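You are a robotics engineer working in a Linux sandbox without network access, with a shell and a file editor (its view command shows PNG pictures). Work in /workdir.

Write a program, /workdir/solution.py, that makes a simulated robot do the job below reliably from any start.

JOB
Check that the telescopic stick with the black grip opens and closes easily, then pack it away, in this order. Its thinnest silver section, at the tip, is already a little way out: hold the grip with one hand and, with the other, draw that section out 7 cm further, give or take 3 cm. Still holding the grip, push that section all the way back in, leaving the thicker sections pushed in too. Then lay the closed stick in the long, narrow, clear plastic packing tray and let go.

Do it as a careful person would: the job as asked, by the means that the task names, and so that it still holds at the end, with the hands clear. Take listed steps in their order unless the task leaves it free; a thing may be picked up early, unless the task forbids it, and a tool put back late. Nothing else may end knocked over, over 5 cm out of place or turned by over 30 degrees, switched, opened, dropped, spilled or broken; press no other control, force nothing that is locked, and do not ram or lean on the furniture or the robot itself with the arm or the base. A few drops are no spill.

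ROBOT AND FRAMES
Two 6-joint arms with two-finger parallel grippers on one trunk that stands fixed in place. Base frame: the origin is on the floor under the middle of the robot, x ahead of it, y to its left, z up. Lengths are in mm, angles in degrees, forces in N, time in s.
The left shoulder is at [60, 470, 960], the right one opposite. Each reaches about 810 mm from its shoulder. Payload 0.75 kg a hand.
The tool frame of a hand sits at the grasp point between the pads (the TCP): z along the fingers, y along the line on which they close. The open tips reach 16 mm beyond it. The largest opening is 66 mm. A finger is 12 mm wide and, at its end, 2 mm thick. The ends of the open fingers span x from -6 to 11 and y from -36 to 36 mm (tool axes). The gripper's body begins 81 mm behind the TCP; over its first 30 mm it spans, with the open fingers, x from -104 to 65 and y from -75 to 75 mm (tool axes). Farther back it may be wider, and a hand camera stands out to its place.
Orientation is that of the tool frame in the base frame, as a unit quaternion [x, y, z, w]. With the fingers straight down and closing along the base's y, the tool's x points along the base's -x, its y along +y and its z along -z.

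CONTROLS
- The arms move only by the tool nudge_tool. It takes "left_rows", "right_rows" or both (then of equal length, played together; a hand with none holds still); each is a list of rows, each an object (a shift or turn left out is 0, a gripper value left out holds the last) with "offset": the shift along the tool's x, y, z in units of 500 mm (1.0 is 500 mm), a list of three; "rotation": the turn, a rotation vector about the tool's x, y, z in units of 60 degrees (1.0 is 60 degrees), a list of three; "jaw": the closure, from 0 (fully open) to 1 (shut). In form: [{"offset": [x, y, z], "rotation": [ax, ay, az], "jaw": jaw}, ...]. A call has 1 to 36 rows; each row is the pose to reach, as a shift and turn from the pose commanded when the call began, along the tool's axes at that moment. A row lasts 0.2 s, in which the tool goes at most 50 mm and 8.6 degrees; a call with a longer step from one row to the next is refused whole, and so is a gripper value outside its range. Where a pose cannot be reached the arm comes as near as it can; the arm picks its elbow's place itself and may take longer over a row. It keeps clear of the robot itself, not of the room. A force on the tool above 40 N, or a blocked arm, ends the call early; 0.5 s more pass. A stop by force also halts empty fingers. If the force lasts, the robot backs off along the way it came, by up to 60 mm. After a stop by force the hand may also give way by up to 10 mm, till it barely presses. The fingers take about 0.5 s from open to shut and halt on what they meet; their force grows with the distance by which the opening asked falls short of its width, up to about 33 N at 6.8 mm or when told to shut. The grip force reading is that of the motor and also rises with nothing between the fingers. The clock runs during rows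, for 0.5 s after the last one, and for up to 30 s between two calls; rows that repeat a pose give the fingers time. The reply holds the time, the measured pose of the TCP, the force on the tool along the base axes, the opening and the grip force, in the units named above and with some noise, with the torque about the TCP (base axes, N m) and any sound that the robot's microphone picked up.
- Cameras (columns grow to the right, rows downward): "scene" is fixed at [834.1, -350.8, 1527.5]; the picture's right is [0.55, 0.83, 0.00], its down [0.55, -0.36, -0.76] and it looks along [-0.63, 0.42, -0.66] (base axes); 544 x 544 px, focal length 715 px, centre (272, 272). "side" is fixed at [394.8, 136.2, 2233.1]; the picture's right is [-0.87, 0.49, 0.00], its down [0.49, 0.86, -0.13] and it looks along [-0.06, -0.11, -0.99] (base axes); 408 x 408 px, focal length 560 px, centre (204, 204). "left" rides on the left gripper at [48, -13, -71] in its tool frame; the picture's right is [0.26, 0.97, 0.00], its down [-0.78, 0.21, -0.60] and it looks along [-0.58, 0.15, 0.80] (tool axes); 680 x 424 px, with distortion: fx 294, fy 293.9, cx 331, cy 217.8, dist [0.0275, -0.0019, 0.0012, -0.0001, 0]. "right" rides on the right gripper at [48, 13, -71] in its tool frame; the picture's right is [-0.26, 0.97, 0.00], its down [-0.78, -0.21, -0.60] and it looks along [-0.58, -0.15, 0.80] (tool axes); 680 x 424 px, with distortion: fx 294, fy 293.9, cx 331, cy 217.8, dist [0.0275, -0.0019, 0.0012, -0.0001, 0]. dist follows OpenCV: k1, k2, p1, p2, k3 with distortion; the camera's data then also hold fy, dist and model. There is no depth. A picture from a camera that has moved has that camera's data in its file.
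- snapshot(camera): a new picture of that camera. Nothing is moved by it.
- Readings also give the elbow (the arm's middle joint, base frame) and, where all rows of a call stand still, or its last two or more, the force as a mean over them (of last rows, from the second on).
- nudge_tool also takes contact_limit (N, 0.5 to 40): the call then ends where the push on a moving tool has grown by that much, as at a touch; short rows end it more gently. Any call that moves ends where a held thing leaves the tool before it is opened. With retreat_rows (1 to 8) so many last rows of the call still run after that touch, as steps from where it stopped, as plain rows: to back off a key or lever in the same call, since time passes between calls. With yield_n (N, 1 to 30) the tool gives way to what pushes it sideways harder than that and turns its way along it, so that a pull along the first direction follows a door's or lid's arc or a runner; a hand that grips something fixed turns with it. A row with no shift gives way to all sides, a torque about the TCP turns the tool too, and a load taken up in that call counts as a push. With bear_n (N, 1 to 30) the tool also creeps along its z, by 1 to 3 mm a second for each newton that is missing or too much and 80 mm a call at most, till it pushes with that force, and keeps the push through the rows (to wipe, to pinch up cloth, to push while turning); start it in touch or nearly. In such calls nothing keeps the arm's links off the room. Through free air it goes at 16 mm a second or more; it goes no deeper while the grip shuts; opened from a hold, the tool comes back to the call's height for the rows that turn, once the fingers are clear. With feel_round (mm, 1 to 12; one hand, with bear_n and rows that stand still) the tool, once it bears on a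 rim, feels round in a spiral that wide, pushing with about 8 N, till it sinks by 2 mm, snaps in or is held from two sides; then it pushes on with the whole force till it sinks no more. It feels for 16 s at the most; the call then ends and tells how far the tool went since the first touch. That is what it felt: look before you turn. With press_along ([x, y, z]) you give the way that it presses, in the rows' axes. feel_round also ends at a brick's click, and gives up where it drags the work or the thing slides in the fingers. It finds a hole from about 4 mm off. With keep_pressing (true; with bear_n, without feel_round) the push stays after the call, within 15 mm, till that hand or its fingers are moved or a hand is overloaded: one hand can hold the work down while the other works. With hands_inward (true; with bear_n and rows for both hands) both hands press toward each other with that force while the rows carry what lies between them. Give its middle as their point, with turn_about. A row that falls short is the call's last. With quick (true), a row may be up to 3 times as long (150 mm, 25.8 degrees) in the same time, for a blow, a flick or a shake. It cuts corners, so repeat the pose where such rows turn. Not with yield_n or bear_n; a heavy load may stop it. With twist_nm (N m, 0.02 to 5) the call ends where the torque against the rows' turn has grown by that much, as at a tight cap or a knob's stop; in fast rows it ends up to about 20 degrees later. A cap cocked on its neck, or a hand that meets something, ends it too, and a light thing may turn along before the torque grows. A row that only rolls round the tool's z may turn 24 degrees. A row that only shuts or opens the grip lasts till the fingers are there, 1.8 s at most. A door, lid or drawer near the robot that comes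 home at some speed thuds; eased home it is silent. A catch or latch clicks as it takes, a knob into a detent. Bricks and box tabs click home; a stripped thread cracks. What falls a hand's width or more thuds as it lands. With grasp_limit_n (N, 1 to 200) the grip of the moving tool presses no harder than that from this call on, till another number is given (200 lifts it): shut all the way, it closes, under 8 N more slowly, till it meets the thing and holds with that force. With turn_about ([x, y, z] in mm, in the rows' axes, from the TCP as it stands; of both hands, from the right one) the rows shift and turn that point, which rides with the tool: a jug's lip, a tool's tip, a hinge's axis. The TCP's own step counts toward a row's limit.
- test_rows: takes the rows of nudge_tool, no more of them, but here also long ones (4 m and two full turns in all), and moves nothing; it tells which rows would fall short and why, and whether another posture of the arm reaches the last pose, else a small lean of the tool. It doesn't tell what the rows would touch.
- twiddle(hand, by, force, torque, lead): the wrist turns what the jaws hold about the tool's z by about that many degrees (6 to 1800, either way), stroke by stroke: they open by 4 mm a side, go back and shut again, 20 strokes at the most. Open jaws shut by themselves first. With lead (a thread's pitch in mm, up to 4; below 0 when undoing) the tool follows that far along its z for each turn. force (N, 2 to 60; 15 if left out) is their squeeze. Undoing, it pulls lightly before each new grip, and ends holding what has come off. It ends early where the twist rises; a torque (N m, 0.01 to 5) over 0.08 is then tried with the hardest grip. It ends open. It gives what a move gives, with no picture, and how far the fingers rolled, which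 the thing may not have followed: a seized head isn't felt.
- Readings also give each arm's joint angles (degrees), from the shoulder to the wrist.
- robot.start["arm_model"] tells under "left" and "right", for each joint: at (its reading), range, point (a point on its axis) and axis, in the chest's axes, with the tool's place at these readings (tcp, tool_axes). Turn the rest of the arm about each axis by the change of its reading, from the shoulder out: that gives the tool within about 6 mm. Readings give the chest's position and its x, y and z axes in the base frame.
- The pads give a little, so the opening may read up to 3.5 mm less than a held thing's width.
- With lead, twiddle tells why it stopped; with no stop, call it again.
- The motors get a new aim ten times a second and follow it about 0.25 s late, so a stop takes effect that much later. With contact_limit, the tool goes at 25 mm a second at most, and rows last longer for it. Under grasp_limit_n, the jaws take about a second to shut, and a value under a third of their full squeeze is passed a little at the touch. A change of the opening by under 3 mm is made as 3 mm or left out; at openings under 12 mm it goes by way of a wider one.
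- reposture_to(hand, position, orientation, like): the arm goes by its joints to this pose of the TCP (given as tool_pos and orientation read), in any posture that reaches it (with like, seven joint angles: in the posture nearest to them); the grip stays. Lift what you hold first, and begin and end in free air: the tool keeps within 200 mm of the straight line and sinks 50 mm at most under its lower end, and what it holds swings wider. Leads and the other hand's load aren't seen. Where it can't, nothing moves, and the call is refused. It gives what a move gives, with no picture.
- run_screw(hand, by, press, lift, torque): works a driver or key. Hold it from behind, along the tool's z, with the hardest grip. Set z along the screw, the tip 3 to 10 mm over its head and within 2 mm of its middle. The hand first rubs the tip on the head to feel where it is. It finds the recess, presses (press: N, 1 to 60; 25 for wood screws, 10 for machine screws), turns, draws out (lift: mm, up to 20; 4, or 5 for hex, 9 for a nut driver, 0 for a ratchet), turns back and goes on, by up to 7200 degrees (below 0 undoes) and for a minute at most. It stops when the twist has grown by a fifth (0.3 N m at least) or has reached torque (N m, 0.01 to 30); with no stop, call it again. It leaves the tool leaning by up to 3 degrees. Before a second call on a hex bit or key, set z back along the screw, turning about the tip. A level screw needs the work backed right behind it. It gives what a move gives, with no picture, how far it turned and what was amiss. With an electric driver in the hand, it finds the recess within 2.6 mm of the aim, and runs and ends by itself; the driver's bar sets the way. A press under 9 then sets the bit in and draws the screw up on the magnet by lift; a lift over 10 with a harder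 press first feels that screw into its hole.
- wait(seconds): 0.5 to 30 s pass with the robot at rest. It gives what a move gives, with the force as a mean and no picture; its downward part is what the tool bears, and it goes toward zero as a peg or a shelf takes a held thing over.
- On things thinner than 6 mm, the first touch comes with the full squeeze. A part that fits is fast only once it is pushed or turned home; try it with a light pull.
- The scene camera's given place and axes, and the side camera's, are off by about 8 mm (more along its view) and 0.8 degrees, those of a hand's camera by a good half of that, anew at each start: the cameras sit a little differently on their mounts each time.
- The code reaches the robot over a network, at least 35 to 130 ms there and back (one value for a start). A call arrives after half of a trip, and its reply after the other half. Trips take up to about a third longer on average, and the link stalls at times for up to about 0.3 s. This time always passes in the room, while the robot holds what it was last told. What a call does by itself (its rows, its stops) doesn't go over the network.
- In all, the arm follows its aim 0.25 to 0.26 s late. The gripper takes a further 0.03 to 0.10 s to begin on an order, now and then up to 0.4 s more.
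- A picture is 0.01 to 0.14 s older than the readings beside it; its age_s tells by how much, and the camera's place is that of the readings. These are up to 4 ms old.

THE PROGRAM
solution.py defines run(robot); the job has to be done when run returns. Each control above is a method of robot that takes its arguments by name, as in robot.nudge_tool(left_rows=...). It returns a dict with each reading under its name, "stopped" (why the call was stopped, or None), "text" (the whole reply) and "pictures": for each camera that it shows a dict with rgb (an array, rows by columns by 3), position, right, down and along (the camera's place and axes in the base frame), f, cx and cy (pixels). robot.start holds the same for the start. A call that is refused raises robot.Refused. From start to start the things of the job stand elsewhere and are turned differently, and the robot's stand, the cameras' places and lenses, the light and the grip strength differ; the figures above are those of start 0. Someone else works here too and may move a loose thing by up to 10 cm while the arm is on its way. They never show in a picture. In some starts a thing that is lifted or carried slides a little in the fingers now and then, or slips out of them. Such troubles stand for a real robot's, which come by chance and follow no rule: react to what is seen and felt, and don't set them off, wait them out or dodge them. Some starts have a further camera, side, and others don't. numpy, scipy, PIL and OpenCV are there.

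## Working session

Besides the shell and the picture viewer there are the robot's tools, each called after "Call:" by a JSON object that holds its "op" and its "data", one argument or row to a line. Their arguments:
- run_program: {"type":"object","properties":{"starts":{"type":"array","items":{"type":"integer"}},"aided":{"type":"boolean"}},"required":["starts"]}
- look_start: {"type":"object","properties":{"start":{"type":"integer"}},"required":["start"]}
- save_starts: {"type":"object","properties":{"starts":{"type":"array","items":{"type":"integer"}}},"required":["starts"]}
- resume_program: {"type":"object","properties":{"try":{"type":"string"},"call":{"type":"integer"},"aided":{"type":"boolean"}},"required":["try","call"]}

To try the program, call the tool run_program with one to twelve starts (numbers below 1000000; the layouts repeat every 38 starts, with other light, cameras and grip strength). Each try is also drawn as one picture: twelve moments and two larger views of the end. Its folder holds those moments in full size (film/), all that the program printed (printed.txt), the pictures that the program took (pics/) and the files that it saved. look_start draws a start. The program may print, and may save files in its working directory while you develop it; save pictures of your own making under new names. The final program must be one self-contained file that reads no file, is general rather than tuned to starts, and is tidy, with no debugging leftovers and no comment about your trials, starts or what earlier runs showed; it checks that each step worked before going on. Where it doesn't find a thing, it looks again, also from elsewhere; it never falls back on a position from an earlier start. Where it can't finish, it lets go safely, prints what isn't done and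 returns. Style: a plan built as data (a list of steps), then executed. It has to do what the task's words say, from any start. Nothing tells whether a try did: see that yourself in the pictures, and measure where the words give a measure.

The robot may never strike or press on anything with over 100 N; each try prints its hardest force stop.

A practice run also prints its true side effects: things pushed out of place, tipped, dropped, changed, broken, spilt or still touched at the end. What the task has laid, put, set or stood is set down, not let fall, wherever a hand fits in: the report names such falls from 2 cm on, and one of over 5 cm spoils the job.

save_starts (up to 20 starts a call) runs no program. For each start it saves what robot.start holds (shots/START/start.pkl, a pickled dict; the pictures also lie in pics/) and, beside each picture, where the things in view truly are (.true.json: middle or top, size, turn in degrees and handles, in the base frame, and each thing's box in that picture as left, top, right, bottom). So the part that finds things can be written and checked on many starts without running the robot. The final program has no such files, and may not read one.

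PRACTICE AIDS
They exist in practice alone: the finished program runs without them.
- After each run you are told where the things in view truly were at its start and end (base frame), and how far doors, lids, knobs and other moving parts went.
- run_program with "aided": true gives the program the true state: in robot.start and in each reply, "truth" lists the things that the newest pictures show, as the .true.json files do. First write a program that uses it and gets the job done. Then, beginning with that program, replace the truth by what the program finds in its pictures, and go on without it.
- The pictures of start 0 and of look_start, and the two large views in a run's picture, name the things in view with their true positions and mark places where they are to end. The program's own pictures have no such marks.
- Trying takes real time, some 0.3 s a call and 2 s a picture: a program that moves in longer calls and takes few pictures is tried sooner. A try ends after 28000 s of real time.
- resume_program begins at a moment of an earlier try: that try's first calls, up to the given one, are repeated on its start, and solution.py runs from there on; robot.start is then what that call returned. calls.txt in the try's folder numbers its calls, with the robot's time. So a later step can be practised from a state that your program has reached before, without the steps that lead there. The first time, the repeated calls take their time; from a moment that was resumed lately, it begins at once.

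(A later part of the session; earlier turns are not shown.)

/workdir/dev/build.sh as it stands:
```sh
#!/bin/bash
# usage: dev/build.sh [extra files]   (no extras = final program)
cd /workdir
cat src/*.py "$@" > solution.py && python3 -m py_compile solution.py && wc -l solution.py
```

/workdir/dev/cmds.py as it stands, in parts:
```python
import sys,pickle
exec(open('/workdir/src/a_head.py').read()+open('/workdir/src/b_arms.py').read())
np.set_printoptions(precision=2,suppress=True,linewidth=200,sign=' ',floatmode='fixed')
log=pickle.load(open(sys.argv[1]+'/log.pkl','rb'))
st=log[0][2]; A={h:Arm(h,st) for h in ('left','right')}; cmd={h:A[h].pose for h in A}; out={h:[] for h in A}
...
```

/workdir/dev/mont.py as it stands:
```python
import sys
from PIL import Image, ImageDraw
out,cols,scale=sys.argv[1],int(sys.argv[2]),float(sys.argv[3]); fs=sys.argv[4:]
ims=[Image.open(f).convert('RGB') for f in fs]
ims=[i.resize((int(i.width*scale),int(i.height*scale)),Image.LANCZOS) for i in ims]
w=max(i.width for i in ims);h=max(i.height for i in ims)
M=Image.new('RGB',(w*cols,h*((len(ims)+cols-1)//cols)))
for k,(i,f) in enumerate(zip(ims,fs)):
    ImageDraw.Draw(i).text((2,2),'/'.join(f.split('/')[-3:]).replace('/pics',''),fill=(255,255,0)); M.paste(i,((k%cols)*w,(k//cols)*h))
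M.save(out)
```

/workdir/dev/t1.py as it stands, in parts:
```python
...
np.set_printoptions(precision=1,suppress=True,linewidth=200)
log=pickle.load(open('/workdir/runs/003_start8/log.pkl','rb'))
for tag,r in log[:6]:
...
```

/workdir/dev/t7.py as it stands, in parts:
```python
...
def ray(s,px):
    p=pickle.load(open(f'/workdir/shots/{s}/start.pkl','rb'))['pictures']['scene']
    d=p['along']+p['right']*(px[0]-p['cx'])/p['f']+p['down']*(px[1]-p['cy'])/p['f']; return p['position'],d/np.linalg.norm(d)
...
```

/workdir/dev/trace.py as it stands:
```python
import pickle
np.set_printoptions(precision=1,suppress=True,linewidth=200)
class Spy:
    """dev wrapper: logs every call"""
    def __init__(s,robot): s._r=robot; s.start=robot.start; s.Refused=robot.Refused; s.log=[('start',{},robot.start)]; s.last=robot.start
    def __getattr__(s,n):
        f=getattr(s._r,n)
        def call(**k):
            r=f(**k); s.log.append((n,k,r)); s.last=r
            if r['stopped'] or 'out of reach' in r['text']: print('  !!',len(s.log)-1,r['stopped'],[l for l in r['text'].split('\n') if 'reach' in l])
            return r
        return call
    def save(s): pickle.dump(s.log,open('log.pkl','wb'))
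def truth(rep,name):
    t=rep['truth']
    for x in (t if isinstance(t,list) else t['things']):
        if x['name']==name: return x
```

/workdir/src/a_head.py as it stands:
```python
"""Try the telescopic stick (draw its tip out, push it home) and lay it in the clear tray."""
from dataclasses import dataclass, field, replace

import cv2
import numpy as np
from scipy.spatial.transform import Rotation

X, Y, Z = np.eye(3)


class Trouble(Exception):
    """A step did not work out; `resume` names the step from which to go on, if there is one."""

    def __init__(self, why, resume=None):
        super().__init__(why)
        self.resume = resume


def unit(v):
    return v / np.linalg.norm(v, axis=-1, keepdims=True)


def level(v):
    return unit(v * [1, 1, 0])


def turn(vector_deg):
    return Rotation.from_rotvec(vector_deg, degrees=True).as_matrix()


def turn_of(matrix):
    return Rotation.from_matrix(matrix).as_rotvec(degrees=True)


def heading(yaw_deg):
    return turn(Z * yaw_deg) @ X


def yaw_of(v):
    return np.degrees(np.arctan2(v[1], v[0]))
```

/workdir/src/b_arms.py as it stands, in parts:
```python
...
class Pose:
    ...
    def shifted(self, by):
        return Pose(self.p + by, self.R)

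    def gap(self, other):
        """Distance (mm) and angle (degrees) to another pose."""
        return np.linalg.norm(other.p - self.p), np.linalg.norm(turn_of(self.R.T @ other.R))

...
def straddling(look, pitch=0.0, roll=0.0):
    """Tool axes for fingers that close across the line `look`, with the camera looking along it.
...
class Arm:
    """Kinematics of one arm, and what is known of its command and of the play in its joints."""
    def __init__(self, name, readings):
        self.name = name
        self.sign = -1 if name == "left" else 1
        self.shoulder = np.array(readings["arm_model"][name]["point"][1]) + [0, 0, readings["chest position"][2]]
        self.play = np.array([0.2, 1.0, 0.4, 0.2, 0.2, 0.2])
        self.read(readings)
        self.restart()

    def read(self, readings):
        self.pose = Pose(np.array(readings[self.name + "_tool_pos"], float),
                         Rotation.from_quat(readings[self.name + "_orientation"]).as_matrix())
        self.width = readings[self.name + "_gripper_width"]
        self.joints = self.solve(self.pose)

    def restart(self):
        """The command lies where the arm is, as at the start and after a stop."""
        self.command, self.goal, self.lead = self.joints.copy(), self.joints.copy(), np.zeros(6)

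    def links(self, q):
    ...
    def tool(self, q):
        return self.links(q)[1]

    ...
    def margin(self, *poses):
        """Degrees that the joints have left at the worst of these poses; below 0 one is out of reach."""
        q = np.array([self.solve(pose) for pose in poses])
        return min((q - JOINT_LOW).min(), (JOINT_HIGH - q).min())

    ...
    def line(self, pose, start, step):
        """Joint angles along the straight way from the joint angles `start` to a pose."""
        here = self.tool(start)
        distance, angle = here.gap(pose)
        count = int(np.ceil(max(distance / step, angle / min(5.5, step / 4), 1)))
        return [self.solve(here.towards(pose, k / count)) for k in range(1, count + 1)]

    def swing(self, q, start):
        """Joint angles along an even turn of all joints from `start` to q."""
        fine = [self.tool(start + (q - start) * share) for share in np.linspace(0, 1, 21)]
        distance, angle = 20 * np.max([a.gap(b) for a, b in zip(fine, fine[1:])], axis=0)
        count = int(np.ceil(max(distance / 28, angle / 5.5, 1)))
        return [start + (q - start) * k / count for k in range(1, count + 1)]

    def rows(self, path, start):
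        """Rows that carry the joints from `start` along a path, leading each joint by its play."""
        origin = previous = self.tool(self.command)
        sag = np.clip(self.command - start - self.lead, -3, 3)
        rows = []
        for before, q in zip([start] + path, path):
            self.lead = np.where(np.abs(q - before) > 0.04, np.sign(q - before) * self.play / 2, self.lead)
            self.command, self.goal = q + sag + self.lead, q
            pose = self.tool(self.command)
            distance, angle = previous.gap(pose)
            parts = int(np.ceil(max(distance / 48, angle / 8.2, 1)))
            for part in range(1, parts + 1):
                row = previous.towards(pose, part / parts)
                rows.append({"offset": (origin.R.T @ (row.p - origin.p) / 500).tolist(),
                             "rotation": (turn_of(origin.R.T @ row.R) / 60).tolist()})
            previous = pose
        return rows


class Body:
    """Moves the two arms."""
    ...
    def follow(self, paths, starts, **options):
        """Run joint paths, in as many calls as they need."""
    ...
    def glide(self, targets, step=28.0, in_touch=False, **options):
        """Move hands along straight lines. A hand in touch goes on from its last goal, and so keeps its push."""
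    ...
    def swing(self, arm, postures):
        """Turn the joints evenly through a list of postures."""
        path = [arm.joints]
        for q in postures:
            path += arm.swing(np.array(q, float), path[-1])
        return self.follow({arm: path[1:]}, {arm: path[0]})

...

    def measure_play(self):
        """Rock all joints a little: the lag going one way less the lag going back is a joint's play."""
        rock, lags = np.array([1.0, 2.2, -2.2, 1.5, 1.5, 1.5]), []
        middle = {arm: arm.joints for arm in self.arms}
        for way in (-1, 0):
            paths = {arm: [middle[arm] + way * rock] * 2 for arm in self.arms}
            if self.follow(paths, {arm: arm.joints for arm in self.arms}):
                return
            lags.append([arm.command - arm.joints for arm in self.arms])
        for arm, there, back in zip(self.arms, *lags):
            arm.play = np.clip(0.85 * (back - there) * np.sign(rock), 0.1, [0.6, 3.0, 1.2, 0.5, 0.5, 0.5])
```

```bash
cd /workdir && python3 - <<'E'
import re
s=open('src/b_arms.py').read()
s=s.replace('''        self.play = np.array([0.2, 1.0, 0.4, 0.2, 0.2, 0.2])
''','''        self.play = np.zeros(6)
''')
s=s.replace('''        self.command, self.goal, self.lead = self.joints.copy(), self.joints.copy(), np.zeros(6)
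''','''        self.goal, self.lead = self.joints.copy(), np.zeros(6)
''')
s=s.replace('''        origin = previous = self.tool(self.command)
        sag = np.clip(self.command - start - self.lead, -3, 3)
''','''        origin = previous = self.tool(start + self.lead)
''')
s=s.replace('''            self.command, self.goal = q + sag + self.lead, q
            pose = self.tool(self.command)
''','''            self.goal, pose = q, self.tool(q + self.lead)
''')
i=s.index('    def measure_play')
s=s[:i]+'''    def measure_play(self):
        """Rock all joints to and fro: what a joint falls short on the way back is its play."""
        rock = np.array([1.5, 4.0, -4.0, 2.0, 2.0, 2.0])
        for way in (1, -1):
            starts = {arm: arm.joints for arm in self.arms}
            if self.follow({arm: arm.swing(q + way * rock, q) for arm, q in starts.items()}, starts):
                return
        for arm in self.arms:
            arm.play = np.clip(np.abs(rock) - np.abs(arm.joints - starts[arm]), 0.1, [0.6, 3.0, 1.3, 0.6, 0.6, 0.6])
            arm.lead = -np.sign(rock) * arm.play / 2
'''
open('src/b_arms.py','w').write(s)
E
cat > dev/e4.py <<'E'
RIGHT_READY=(20,0,92,19,81,-72); LEFT_READY=(57,38,42,0,92,-33)
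def run(robot):
    robot=Spy(robot)
    try:
        b=Body(robot); L,R=b.left,b.right
        S=np.array(truth(robot.start,'telescopic stick')['centre']); tr=truth(robot.start,'clear packing tray'); T=np.array(tr['centre']); tu=heading(tr['yaw']); tu*=np.sign(tu[1])
        u=np.array([-0.19,-0.9818,0])
        b.swing(R,[RIGHT_READY]); b.swing(L,[LEFT_READY])
        b.measure_play(); print('play',L.play,R.play)
        for c in ('scene','side','left','right'): robot.snapshot(camera=c)
        for d in ((20,0,0),(0,0,-10),(0,0,3),(0,5,0),(-3,0,0),(0,0,20),(0,0,-20)):
            for a in (L,R):
                P=a.pose.shifted(np.array(d,float)); b.glide({a:P}); print(a.name,d,a.pose.p-P.p,np.round(a.pose.gap(P)[1],2))
        def shot(a,P,tag):
            if a.margin(P)<0: print(tag,'unreachable'); return
            b.glide({a:P}); robot.snapshot(camera=a.name); print(tag,len(robot.log)-1,a.pose.p-P.p,a.joints)
        for a_,h,pitch in ((-60,70,0),(-60,40,0),(-20,40,-15),(10,40,0),(-120,50,-20)):
            shot(L,Pose(S-u*a_+Z*h,straddling(u,pitch)),f'L{a_},{h},{pitch}')
        b.swing(L,[(95,38,42,0,92,-33)])
        for a_,h,pitch in ((-230,70,20),(-197,45,20),(-197,30,0),(-240,40,-10),(-170,45,-20),(-90,50,-15),(-20,50,-10),(60,50,0)):
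            shot(R,Pose(S-u*a_+Z*h,straddling(-u,pitch)),f'R{a_},{h},{pitch}')
        for a_,h,pitch in ((-220,70,20),(-200,60,0),(-170,50,-20),(-120,90,-10),(-60,60,-10),(0,60,0),(60,60,10),(100,50,20)):
            shot(R,Pose(T+tu*a_+Z*h,straddling(tu,pitch)),f'T{a_},{h},{pitch}')
        print('t',robot.log[-2][2]['time_s'])
    finally: robot.save()
E
dev/build.sh dev/trace.py dev/e4.py
```

```text
279 solution.py
```

Call:
{"op": "run_program", "data": {
  "starts": [24,2],
  "aided": true
}}

```text
start 24: the program ran to its end; ended at 37 s after 35 calls; force stops 0; side effects: none; picture: runs/007_start24/film.png
truly, at the start (base frame, mm): telescopic stick middle [456.0, 88.0, 940.0], turned -79.0 degrees; stick tip section middle [442.0, 13.0, 940.0], slid to 35.0 (shut 0.0, open 218.0); clear packing tray middle [534.0, 26.0, 937.0], turned 93.0 degrees; wrist cord middle [546.0, 230.0, 932.0]; zip case lid middle [512.0, 305.0, 945.0], turned to 167.3 degrees (shut 0.0, open 178.0); lid pocket cord middle [516.0, 307.0, 950.0]; white charging lead middle [495.0, 325.0, 940.0]; lid pocket cord middle [532.0, 308.0, 950.0]; lid pocket cord middle [545.0, 310.0, 950.0]; quick start card middle [546.0, 310.0, 943.0], turned 95.0 degrees; lid pocket cord middle [558.0, 311.0, 950.0]; small white plug middle [554.0, 321.0, 944.0], turned 95.0 degrees; big white plug middle [549.0, 335.0, 941.0], turned 95.0 degrees; zip case middle [504.0, 392.0, 940.0], turned 95.0 degrees; warranty card middle [397.0, 455.0, 930.0], turned 107.0 degrees; mirror tip middle [695.0, -225.0, 952.0], turned 68.0 degrees
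truly, at the end (base frame, mm): telescopic stick middle [456.0, 88.0, 940.0], turned -79.0 degrees; stick tip section middle [442.0, 13.0, 940.0], slid to 35.0 (shut 0.0, open 218.0); clear packing tray middle [534.0, 26.0, 937.0], turned 93.0 degrees; hook tip middle [695.0, -135.0, 960.0], turned 59.0 degrees; magnet tip middle [710.0, -180.0, 956.0], turned 63.0 degrees; camera power button middle [682.0, 22.0, 956.0], slid to -0.0 (shut 0.0, open 2.0); camera light button middle [680.0, 39.0, 956.0], slid to -0.0 (shut 0.0, open 2.0); inspection camera middle [680.0, 39.0, 943.0], turned 98.0 degrees; steel parts dish middle [820.0, -135.0, 944.0], turned 90.0 degrees; stick fourth section middle [452.0, 68.0, 940.0], slid to 0.0 (shut 0.0, open 218.0); stick third section middle [453.0, 72.0, 940.0], slid to 0.0 (shut 0.0, open 218.0); stick second section middle [454.0, 76.0, 940.0], slid to 0.0 (shut 0.0, open 218.0); stick first section middle [454.0, 80.0, 940.0], slid to 0.0 (shut 0.0, open 218.0); camera viewer middle [805.0, 15.0, 939.0], turned 85.0 degrees; viewer still button middle [821.0, 66.0, 949.0], slid to -0.0 (shut 0.0, open 2.0); wrist cord middle [546.0, 230.0, 932.0]
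truly, parts that move: stick tip section slides from 0 (shut) to 218 (open) mm: 35 at the start, 35 to 35 on the way, 35 at the end; zip case lid turns from 0 (shut) to 178 (open) degrees: 167.3 at the start, 167.3 to 167.3 on the way, 167.3 at the end; camera light button slides from 0 (shut) to 2 (open) mm: -0 at the start, -0 to -0 on the way, -0 at the end; camera power button slides from 0 (shut) to 2 (open) mm: -0 at the start, -0 to -0 on the way, -0 at the end; stick fourth section slides from 0 (shut) to 218 (open) mm: 0 at the start, 0 to 0 on the way, 0 at the end; stick third section slides from 0 (shut) to 218 (open) mm: 0 at the start, 0 to 0 on the way, 0 at the end; stick second section slides from 0 (shut) to 218 (open) mm: 0 at the start, 0 to 0 on the way, 0 at the end; stick first section slides from 0 (shut) to 218 (open) mm: 0 at the start, 0 to 0 on the way, 0 at the end
play [0.2 2.6 0.4 0.4 0.1 0.2] [0.2 1.5 0.5 0.4 0.3 0.1]
left (20, 0, 0) [-2.2  1.1 -1.7] 0.26
right (20, 0, 0) [-0.7  1.4 -0.8] 0.2
left (0, 0, -10) [ 1.3 -1.   3.1] 0.16
right (0, 0, -10) [1.  0.  3.3] 0.16
left (0, 0, 3) [-0.1  0.4 -1.9] 0.11
right (0, 0, 3) [-1.1 -0.5 -2.6] 0.33
left (0, 5, 0) [-0.5 -1.1 -1.4] 0.16
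right (0, 5, 0) [ 0.4 -1.5  0.1] 0.32
left (-3, 0, 0) [1.1 0.3 0. ] 0.0
right (-3, 0, 0) [ 1.4  0.9 -0.4] 0.11
left (0, 0, 20) [-0.9 -0.4 -0.8] 0.28
right (0, 0, 20) [-1.5 -0.4 -2.8] 0.13
left (0, 0, -20) [ 0.1 -0.4  2.1] 0.2
right (0, 0, -20) [0.  1.4 4.4] 0.3
L-60,70,0 unreachable
L-60,40,0 unreachable
L-20,40,-15 unreachable
L10,40,0 24 [-0.5 -0.7 -1.1] [ 43.2  42.4  40.4   0.   96.9 -57.3]
L-120,50,-20 unreachable
R-230,70,20 27 [ 1.7 -4.8 -2.2] [ 37.6  14.4  83.1  13.5  68.1 -45.1]
R-197,45,20 29 [-0.8  0.6  0.4] [ 41.1  20.3  78.7  12.8  65.7 -41.7]
R-197,30,0 31 [1.8 1.9 1. ] [ 45.3  32.9  58.8   0.4  88.  -33.7]
R-240,40,-10 33 [-2.2  4.1 -3.7] [ 45.3  31.4  60.8  -5.2  96.4 -33.8]
R-170,45,-20 unreachable
R-90,50,-15 unreachable
R-20,50,-10 unreachable
R60,50,0 unreachable
T-220,70,20 35 [ 0.8 -2.8  2.2] [ 22.8  38.8  43.3  18.7  90.9 -68.6]
T-200,60,0 unreachable
T-170,50,-20 unreachable
T-120,90,-10 unreachable
T-60,60,-10 unreachable
T0,60,0 unreachable
T60,60,10 unreachable
T100,50,20 unreachable
t 36.8

start 2: the program ran to its end; ended at 37 s after 35 calls; force stops 0; side effects: none; picture: runs/007_start2/film.png
truly, at the start (base frame, mm): telescopic stick middle [456.0, 88.0, 940.0], turned -79.0 degrees; stick tip section middle [442.0, 13.0, 940.0], slid to 35.0 (shut 0.0, open 218.0); clear packing tray middle [612.0, -89.0, 937.0], turned -92.0 degrees; stick fourth section middle [452.0, 68.0, 940.0], slid to 0.0 (shut 0.0, open 218.0); stick third section middle [453.0, 72.0, 940.0], slid to 0.0 (shut 0.0, open 218.0); stick second section middle [454.0, 76.0, 940.0], slid to 0.0 (shut 0.0, open 218.0); stick first section middle [454.0, 80.0, 940.0], slid to 0.0 (shut 0.0, open 218.0); microphone mute switch middle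 [319.0, 354.0, 1250.0], slid to 0.0 (shut 0.0, open 10.0); foam windscreen middle [248.0, 332.0, 1300.0], turned 72.0 degrees; microphone middle [286.0, 362.0, 1254.0], turned to 0.0 degrees (shut 0.0, open 25.0); wrist cord middle [546.0, 230.0, 932.0]; zip case lid middle [512.0, 305.0, 945.0], turned to 167.3 degrees (shut 0.0, open 178.0); lid pocket cord middle [516.0, 307.0, 950.0]; white charging lead middle [495.0, 325.0, 940.0]; lid pocket cord middle [532.0, 308.0, 950.0]; lid pocket cord middle [545.0, 310.0, 950.0]
truly, at the end (base frame, mm): telescopic stick middle [456.0, 88.0, 940.0], turned -79.0 degrees; stick tip section middle [442.0, 13.0, 940.0], slid to 35.0 (shut 0.0, open 218.0); clear packing tray middle [612.0, -89.0, 937.0], turned -92.0 degrees; mirror tip middle [695.0, -225.0, 952.0], turned 68.0 degrees; magnet tip middle [710.0, -180.0, 956.0], turned 63.0 degrees; hook tip middle [695.0, -135.0, 960.0], turned 59.0 degrees; practice drain pipe middle [748.0, -540.0, 990.0], turned 90.0 degrees; steel parts dish middle [820.0, -135.0, 944.0], turned 90.0 degrees; inspection camera middle [680.0, 39.0, 943.0], turned 98.0 degrees; camera viewer middle [805.0, 15.0, 939.0], turned 85.0 degrees; stick fourth section middle [452.0, 68.0, 940.0], slid to 0.0 (shut 0.0, open 218.0); stick third section middle [453.0, 72.0, 940.0], slid to 0.0 (shut 0.0, open 218.0); stick second section middle [454.0, 76.0, 940.0], slid to 0.0 (shut 0.0, open 218.0); viewer power button middle [792.0, 66.0, 949.0], slid to -0.0 (shut 0.0, open 2.0); stick first section middle [454.0, 80.0, 940.0], slid to 0.0 (shut 0.0, open 218.0); viewer still button middle [821.0, 66.0, 949.0], slid to -0.0 (shut 0.0, open 2.0)
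truly, parts that move: stick tip section slides from 0 (shut) to 218 (open) mm: 35 at the start, 35 to 35 on the way, 35 at the end; stick fourth section slides from 0 (shut) to 218 (open) mm: 0 at the start, 0 to 0 on the way, 0 at the end; stick third section slides from 0 (shut) to 218 (open) mm: 0 at the start, 0 to 0 on the way, 0 at the end; stick second section slides from 0 (shut) to 218 (open) mm: 0 at the start, 0 to 0 on the way, 0 at the end; stick first section slides from 0 (shut) to 218 (open) mm: 0 at the start, 0 to 0 on the way, 0 at the end; microphone mute switch slides from 0 (shut) to 10 (open) mm: 0 at the start, 0 to 0 on the way, 0 at the end; microphone turns from 0 (shut) to 25 (open) degrees: 0 at the start, 0 to 0 on the way, 0 at the end; zip case lid turns from 0 (shut) to 178 (open) degrees: 167.3 at the start, 167.3 to 167.3 on the way, 167.3 at the end
play [0.1 2.6 0.8 0.6 0.4 0.1] [0.2 1.8 0.9 0.2 0.2 0.1]
left (20, 0, 0) [-1.2 -1.7 -0.8] 0.27
right (20, 0, 0) [-0.9 -0.8  0.9] 0.26
left (0, 0, -10) [ 0.3  1.  -0.2] 0.33
right (0, 0, -10) [1.3 0.1 0.2] 0.57
left (0, 0, 3) [-0.5  0.2 -2.5] 0.16
right (0, 0, 3) [ 0.1  0.  -3.1] 0.49
left (0, 5, 0) [-0.9 -0.9  1.5] 0.0
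right (0, 5, 0) [-0.9  0.5  2.6] 0.4
left (-3, 0, 0) [1.8 1.  0. ] 0.0
right (-3, 0, 0) [ 0.4 -0.3 -1.6] 0.23
left (0, 0, 20) [-0.8  0.2  0.1] 0.23
right (0, 0, 20) [-0.6  0.4 -0.4] 0.27
left (0, 0, -20) [-0.2 -0.3 -0.6] 0.11
right (0, 0, -20) [-2.1 -0.6 -1.8] 0.54
L-60,70,0 unreachable
L-60,40,0 unreachable
L-20,40,-15 unreachable
L10,40,0 24 [ 0.2 -1.4  1.2] [ 43.2  43.3  38.3  -0.   98.4 -57.5]
L-120,50,-20 unreachable
R-230,70,20 27 [ 3.1 -1.   4.5] [ 37.8  14.7  81.5  13.5  69.  -44.9]
R-197,45,20 29 [-0.6  0.5  0.5] [ 41.   20.3  78.7  12.8  65.7 -41.7]
R-197,30,0 31 [ 0.9  0.4 -1.1] [ 45.3  32.3  60.1   0.4  87.1 -33.5]
R-240,40,-10 33 [-0.4  2.3 -3. ] [ 45.2  31.4  60.7  -5.6  96.5 -33.9]
R-170,45,-20 unreachable
R-90,50,-15 unreachable
R-20,50,-10 unreachable
R60,50,0 unreachable
T-220,70,20 35 [ 2.3 -0.6  2.6] [  9.4  48.4  25.7  20.6 101.2 -73.6]
T-200,60,0 unreachable
T-170,50,-20 unreachable
T-120,90,-10 unreachable
T-60,60,-10 unreachable
T0,60,0 unreachable
T60,60,10 unreachable
T100,50,20 unreachable
t 37.0
```

```bash
cd /workdir && ls runs/007_start24/pics/*.png && python3 dev/mont.py /tmp/m.png 3 1.0 runs/007_start24/pics/{007_left,008_right,024_left,027_right,029_right,031_right,033_right,035_right}.png runs/007_start2/pics/035_right.png
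```

```text
runs/007_start24/pics/000_left.png
runs/007_start24/pics/000_right.png
runs/007_start24/pics/000_scene.png
runs/007_start24/pics/000_side.png
runs/007_start24/pics/006_scene.png
runs/007_start24/pics/007_side.png
runs/007_start24/pics/008_left.png
runs/007_start24/pics/009_right.png
runs/007_start24/pics/027_left.png
runs/007_start24/pics/031_right.png
runs/007_start24/pics/033_right.png
runs/007_start24/pics/035_right.png
runs/007_start24/pics/038_right.png
runs/007_start24/pics/040_right.pngTraceback (most recent call last):
  File "/workdir/dev/mont.py", line 4, in <module>
    ims=[Image.open(f).convert('RGB') for f in fs]
         ~~~~~~~~~~^^^
    fp = builtins.open(filename, "rb")
FileNotFoundError: [Errno 2] No such file or directory: 'runs/007_start24/pics/007_left.png'
```

View /tmp/m.png

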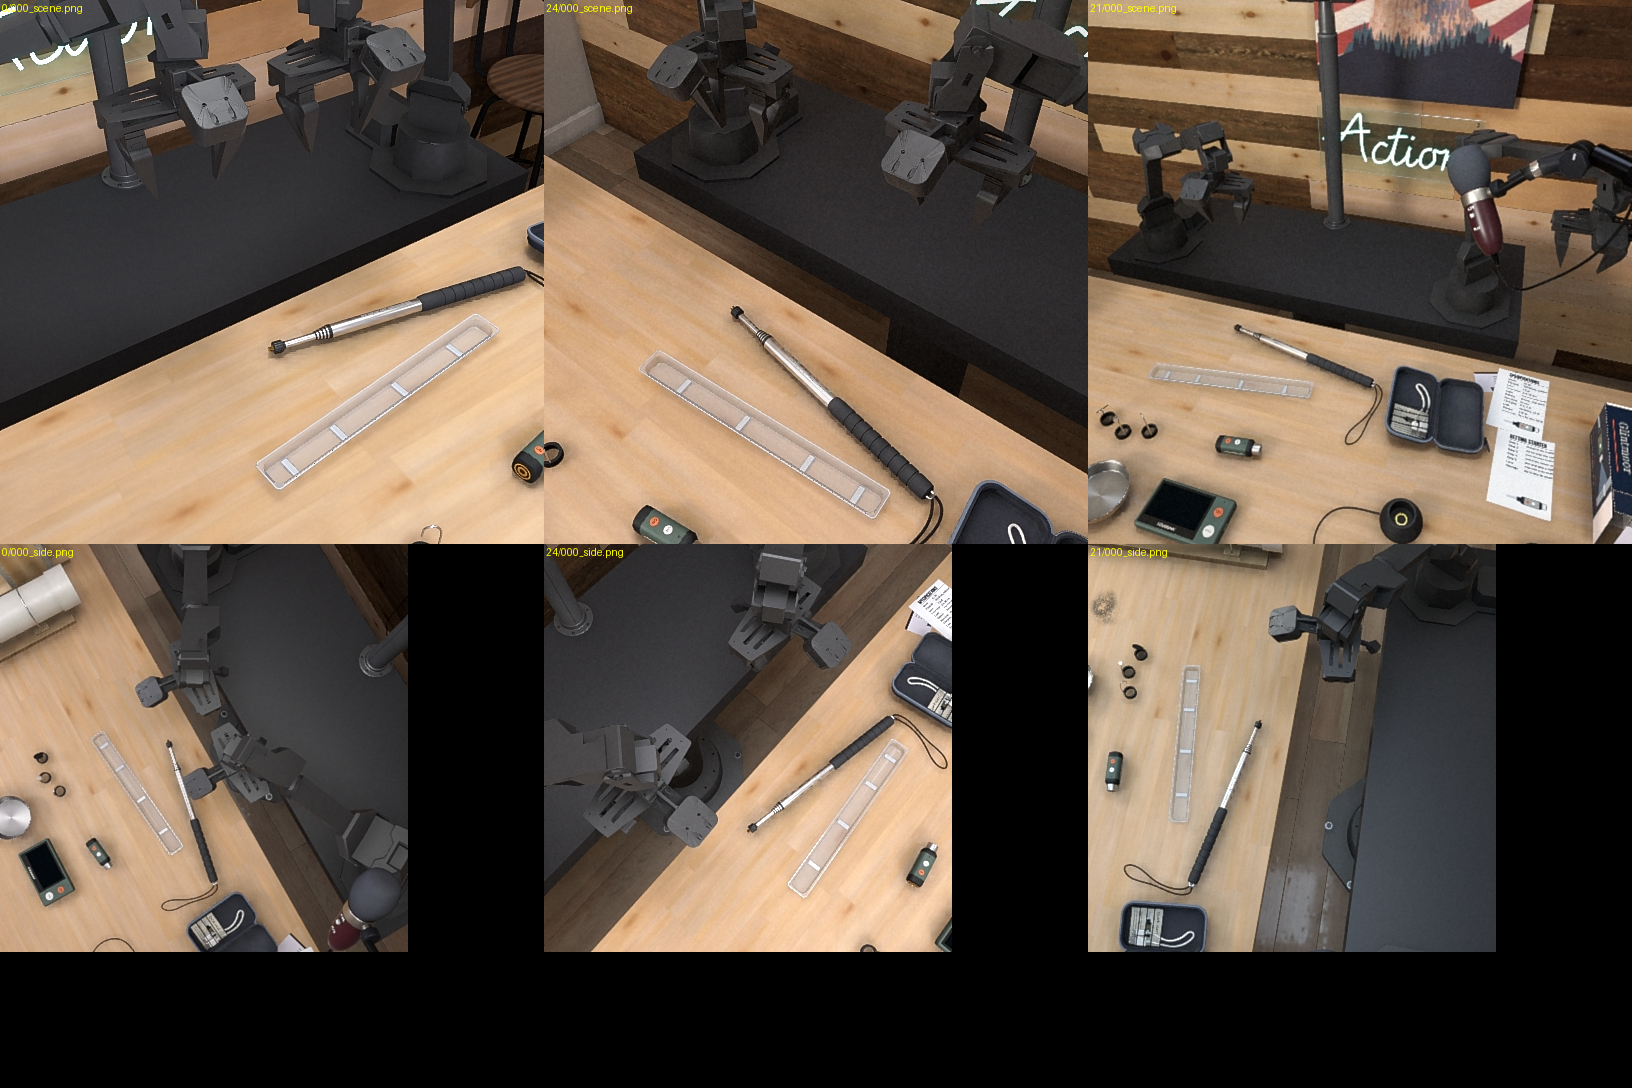

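```bash
cd /workdir && python3 dev/mont.py /tmp/m.png 3 1.0 runs/007_start24/pics/{008_left,009_right,027_left,031_right,033_right,035_right,038_right,040_right}.png runs/007_start2/pics/040_right.png
```

```text
(no output)
```

View /tmp/m.png

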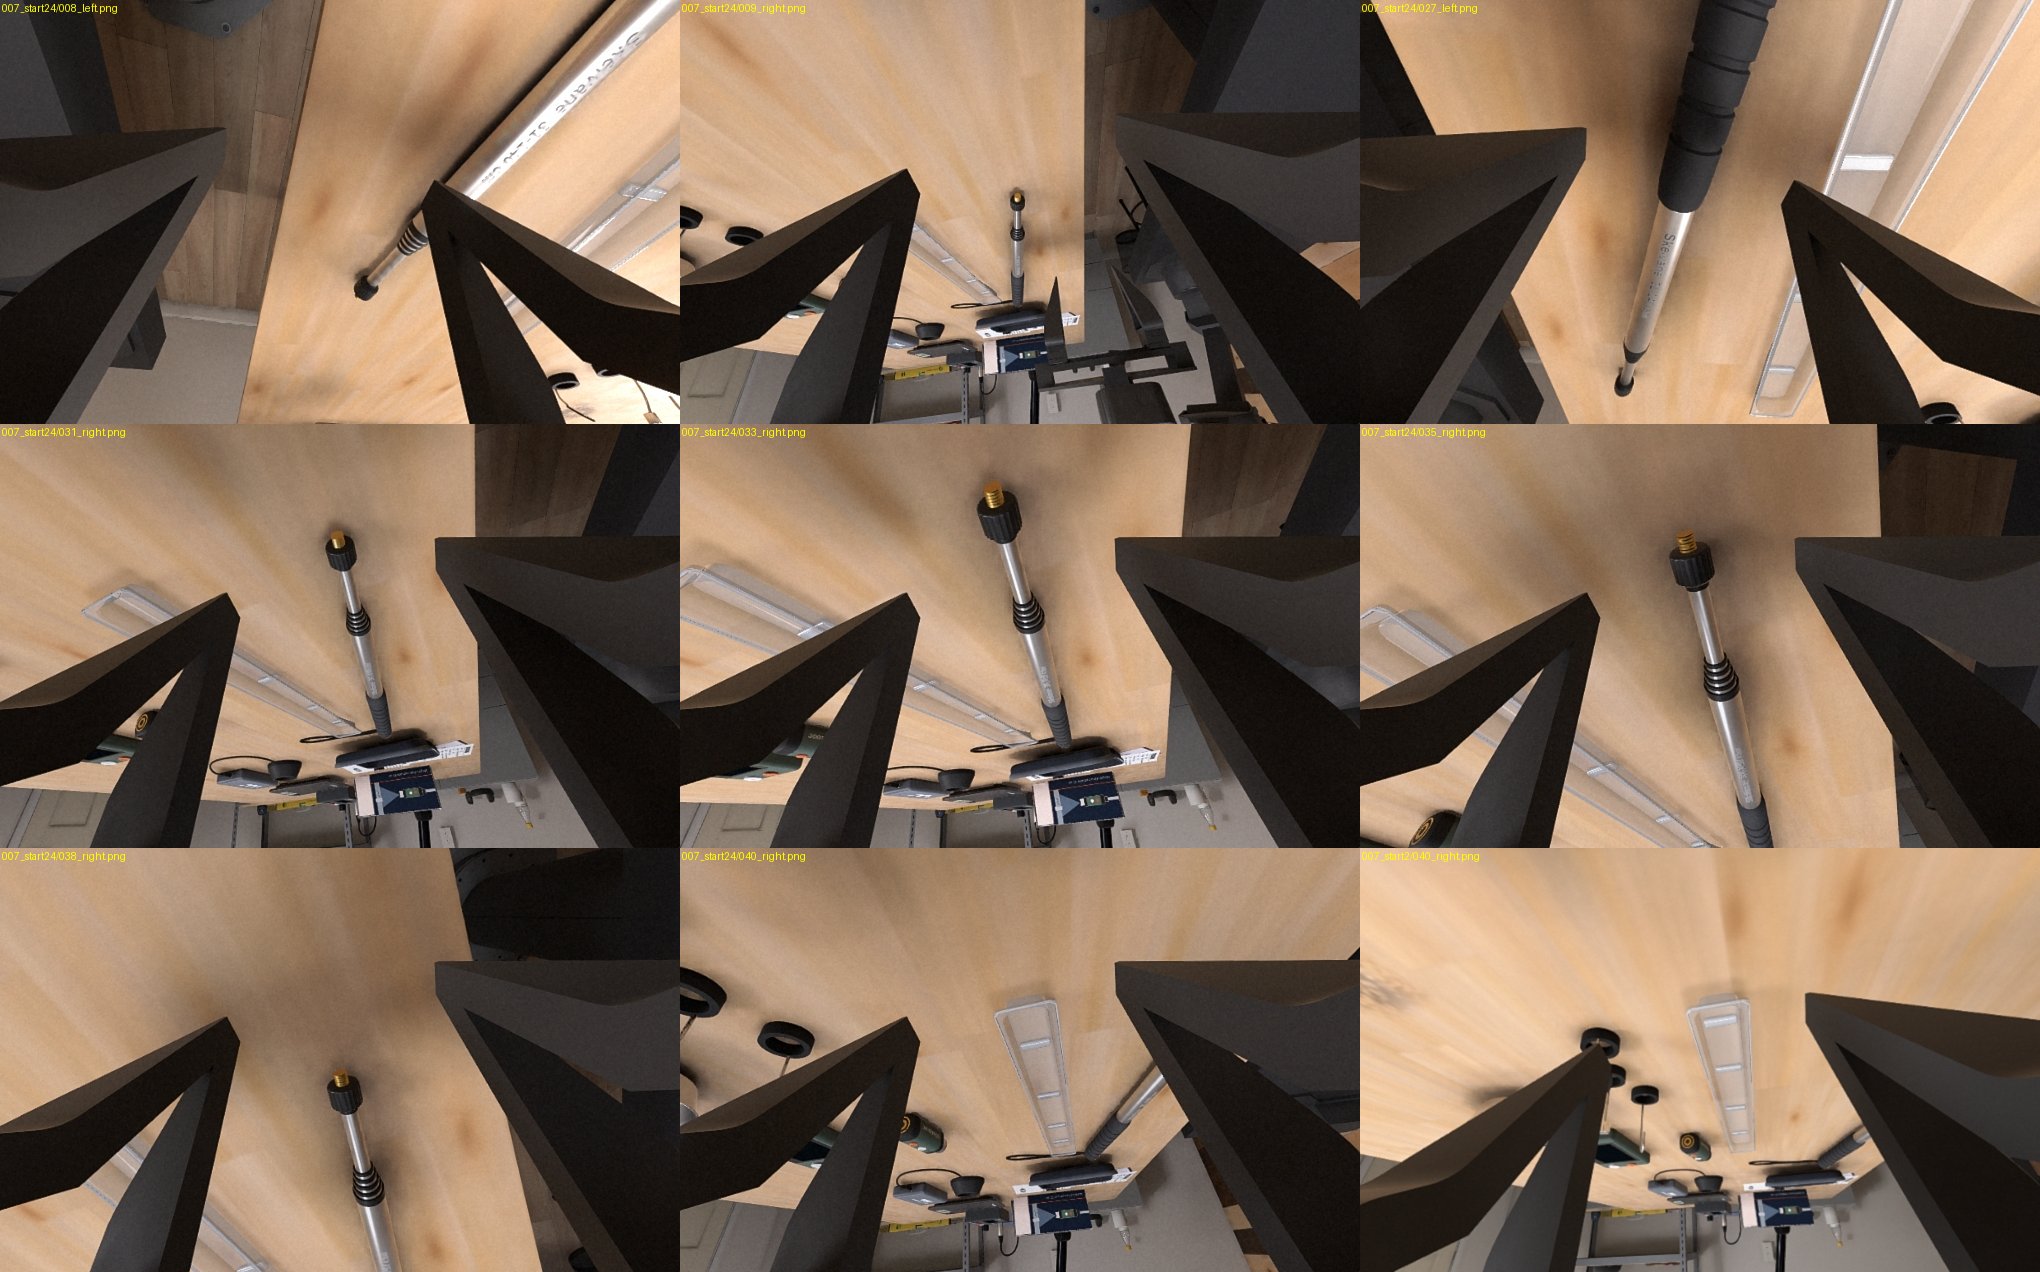

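```bash
cd /workdir && cat > dev/crop.py <<'E'
import sys
from PIL import Image, ImageDraw
# crop.py out scale file x0 y0 x1 y1 [file x0 ...]
out,sc=sys.argv[1],float(sys.argv[2]); a=sys.argv[3:]; ims=[]
for i in range(0,len(a),5):
    x0,y0,x1,y1=map(int,a[i+1:i+5]); im=Image.open(a[i]).convert('RGB').crop((x0,y0,x1,y1)).resize((int((x1-x0)*sc),int((y1-y0)*sc)),Image.BICUBIC); d=ImageDraw.Draw(im)
    for x in range(-(-x0//20)*20,x1,20): d.line([((x-x0+.5)*sc,0),((x-x0+.5)*sc,6)],fill='cyan'); d.text(((x-x0)*sc,7),str(x),fill='cyan')
    for y in range(-(-y0//20)*20,y1,20): d.line([(0,(y-y0+.5)*sc),(6,(y-y0+.5)*sc)],fill='cyan'); d.text((7,(y-y0)*sc),str(y),fill='cyan')
    ims.append(im)
M=Image.new('RGB',(sum(i.width for i in ims),max(i.height for i in ims))); x=0
for i in ims: M.paste(i,(x,0)); x+=i.width
M.save(out)
E
P=runs/007_start24/pics; python3 dev/crop.py /tmp/m.png 5 $P/035_right.png 290 95 410 300 $P/040_right.png 300 130 410 320 $P/027_left.png 460 60 580 260
```

```text
(no output)
```

View /tmp/m.png

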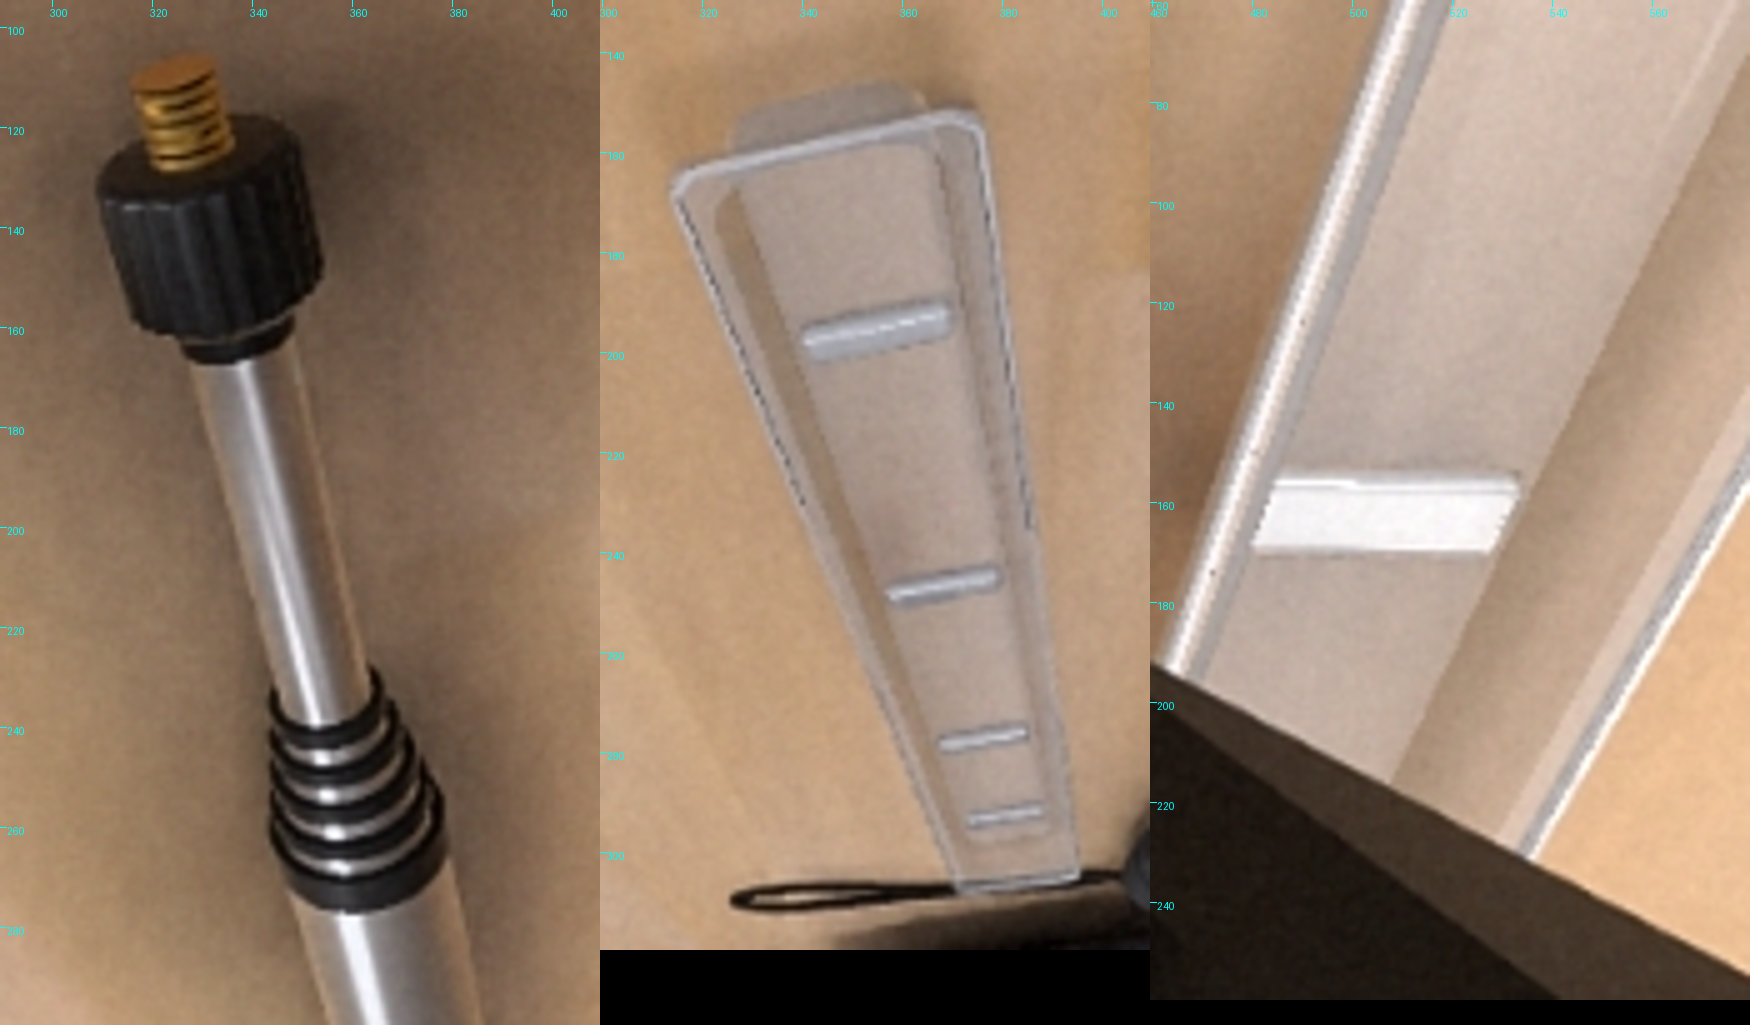

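```bash
cd /workdir
P=runs/005_start29/pics; python3 dev/mont.py /tmp/m.png 3 1.0 $P/{058,044,047}_right.png $P/{057,043,046}_left.png
```

```text
(no output)
```

View /tmp/m.png

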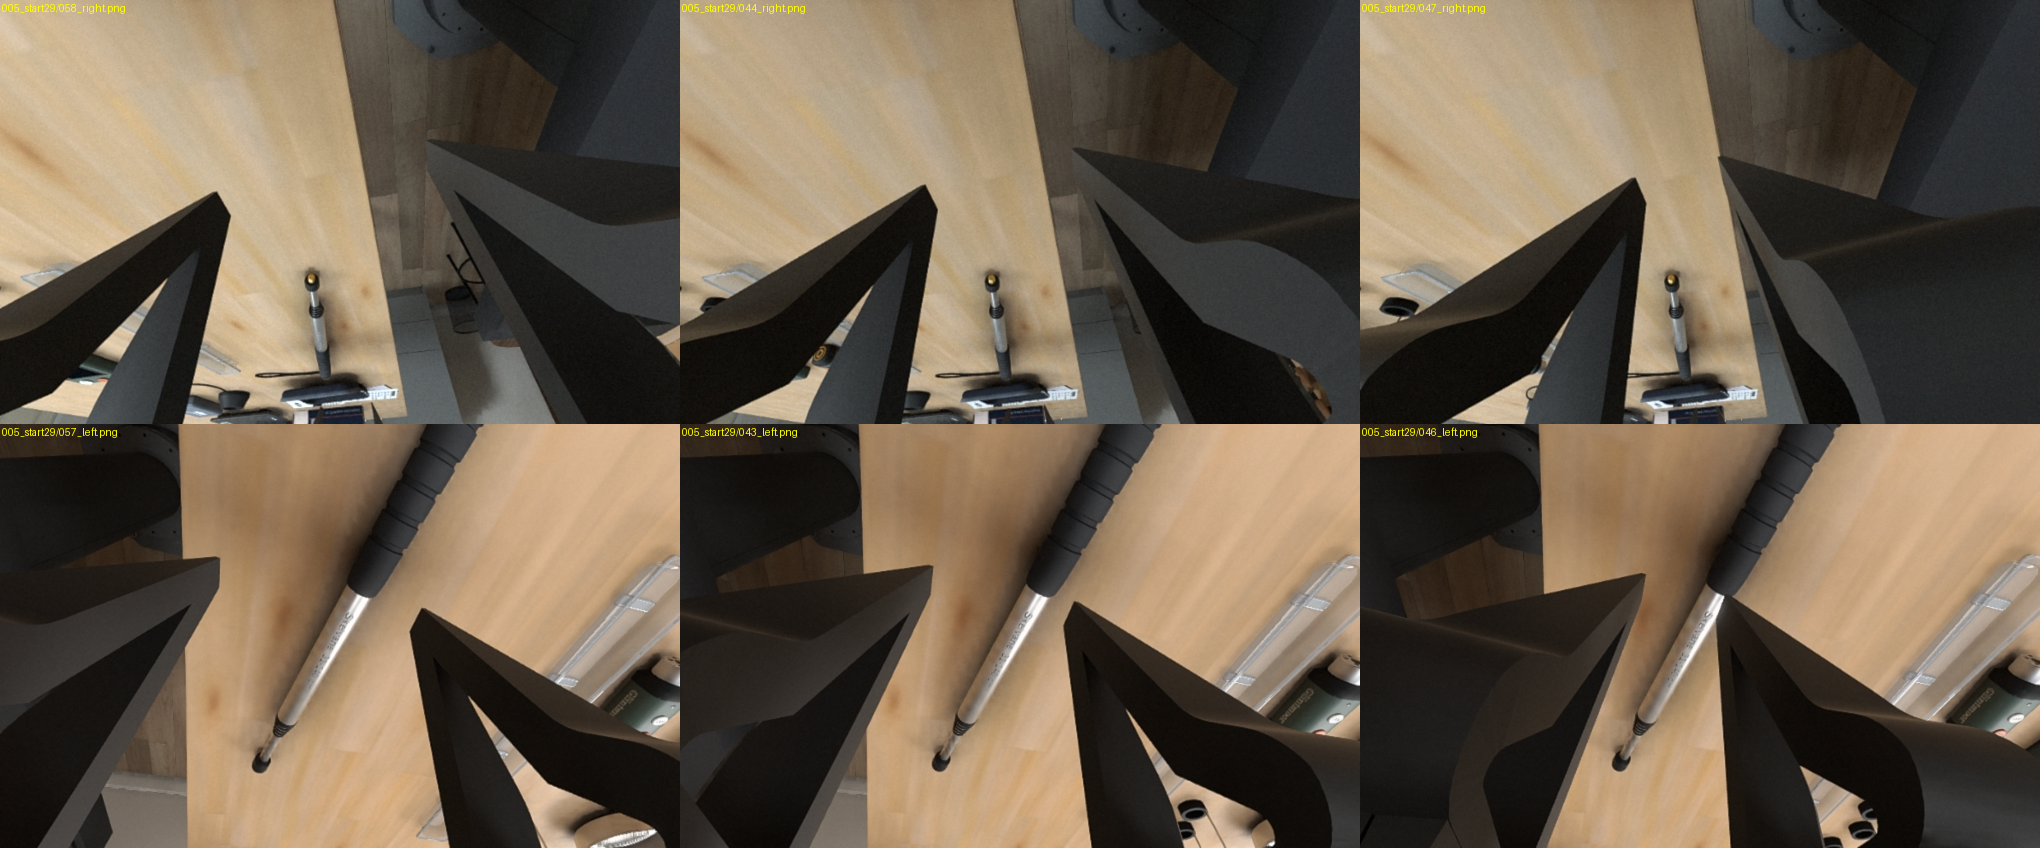

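```bash
cd /workdir && cat > /tmp/f.py <<'E'
import sys,pickle,json
exec(open('/workdir/src/a_head.py').read()+open('/workdir/src/b_arms.py').read())
from scipy.optimize import least_squares
np.set_printoptions(precision=2,suppress=True,linewidth=200)
def mount(run,h):
    st=pickle.load(open(run+'/log.pkl','rb'))[0][2]; p=st['pictures'][h]; a=Arm(h,st).pose
    Rc=np.column_stack([p['right'],p['down'],p['along']]); return a.R.T@(np.array(p['position'])-a.p),a.R.T@Rc,p
for run in ('runs/005_start29','runs/007_start24','runs/007_start2','runs/003_start8'):
    for h in ('left','right'):
        m=mount(run,h); print(run,h,m[0],m[1][:,2],{k:v for k,v in m[2].items() if k in('f','fy','cx','cy','dist')})
obs=[('runs/005_start29','right',65.5,-1,(217,192),(230,216),(186,424),(0,308)),('runs/005_start29','right',46,-1,(245,185),(257,210),(223,424),(0,323)),('runs/005_start29','right',26,-1,(275,178),(286,203),(262,424),(30,345)),
('runs/005_start29','left',65.5,-1,(219,133),(219,162),(48,424),(0,149)),('runs/005_start29','left',46,-1,(252,142),(250,170),(118,424),(0,175)),('runs/005_start29','left',26,-1,(285,150),(282,177),(186,424),(100,187)),
('runs/005_start29','left',65.5,1,(422,184),(410,207),(450,424),(620,296)),('runs/005_start29','left',46,1,(394,177),(383,201),(412,424),(600,305)),
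('runs/007_start24','right',66,-1,(228,169),(240,194),(190,424),(0,280)),('runs/007_start24','right',66,1,(436,114),(436,145),(598,424),(680,112)),
('runs/007_start24','left',66,-1,(225,128),(225,157),(54,424),(0,141)),('runs/007_start24','left',66,1,(435,180),(421,205),(469,424),(650,296)),
('runs/007_start2','right',66,1,(446,145),(446,174),(625,424),(680,168))]
keys=sorted({o[:2] for o in obs}); M={k:mount(*k) for k in keys}
def proj(P,k,d):
    p,R,c=M[k]; v=(np.array(P)-p-d[:3])@(R@turn(d[3:])); xy=v[:2]/v[2]; r2=xy@xy; xy=xy*(1+c['dist'][0]*r2+c['dist'][1]*r2*r2); return xy*[c['f'],c['fy']]+[c['cx'],c['cy']]
def res(x):
    x1,x2,z0,y0,xb,xf,yf=x[:7]; out=[]
    for o in obs:
        k=o[:2]; d=x[7+6*keys.index(k):][:6]; w,s=o[2]/2+y0,o[3]
        A=(x1,s*(w+1),z0);B=(x2,s*w,z0)
        out+=list(proj(A,k,d)-o[4])+list(proj(B,k,d)-o[5])
        for a,b,u in ((B,(xb,s*w,-30),o[6]),((x1,s*(w+2),z0),(xf,s*(w+yf),-20),o[7])):
            pa,pb=proj(a,k,d),proj(b,k,d); t=unit(pb-pa); e=np.array(u)-pa; out.append((t[0]*e[1]-t[1]*e[0])/2)
    out+=list((x[7:].reshape(-1,6)/[4,4,4,.5,.5,.5]).ravel())+[(z0-16)/.3,(x1+x2)/1.]
    return np.array(out)
r=least_squares(res,np.r_[6,-6,16,0,-15,15,10,np.zeros(6*len(keys))]); print(r.x[:7]); print(keys); print(r.x[7:].reshape(-1,6)); print(r.fun[:6*len(obs)].reshape(-1,6))
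E
python3 /tmp/f.py
```

```text
Traceback (most recent call last):
  File "/tmp/f.py", line 10, in <module>
    m=mount(run,h); print(run,h,m[0],m[1][:,2],{k:v for k,v in m[2].items() if k in('f','fy','cx','cy','dist')})
  File "/tmp/f.py", line 6, in mount
    st=pickle.load(open(run+'/log.pkl','rb'))[0][2]; p=st['pictures'][h]; a=Arm(h,st).pose
       ~~~~~~~~~~~~~~~~~~~~~~~~~~~~~~~~~~~~~~~~~^^^
IndexError: tuple index out of range
```

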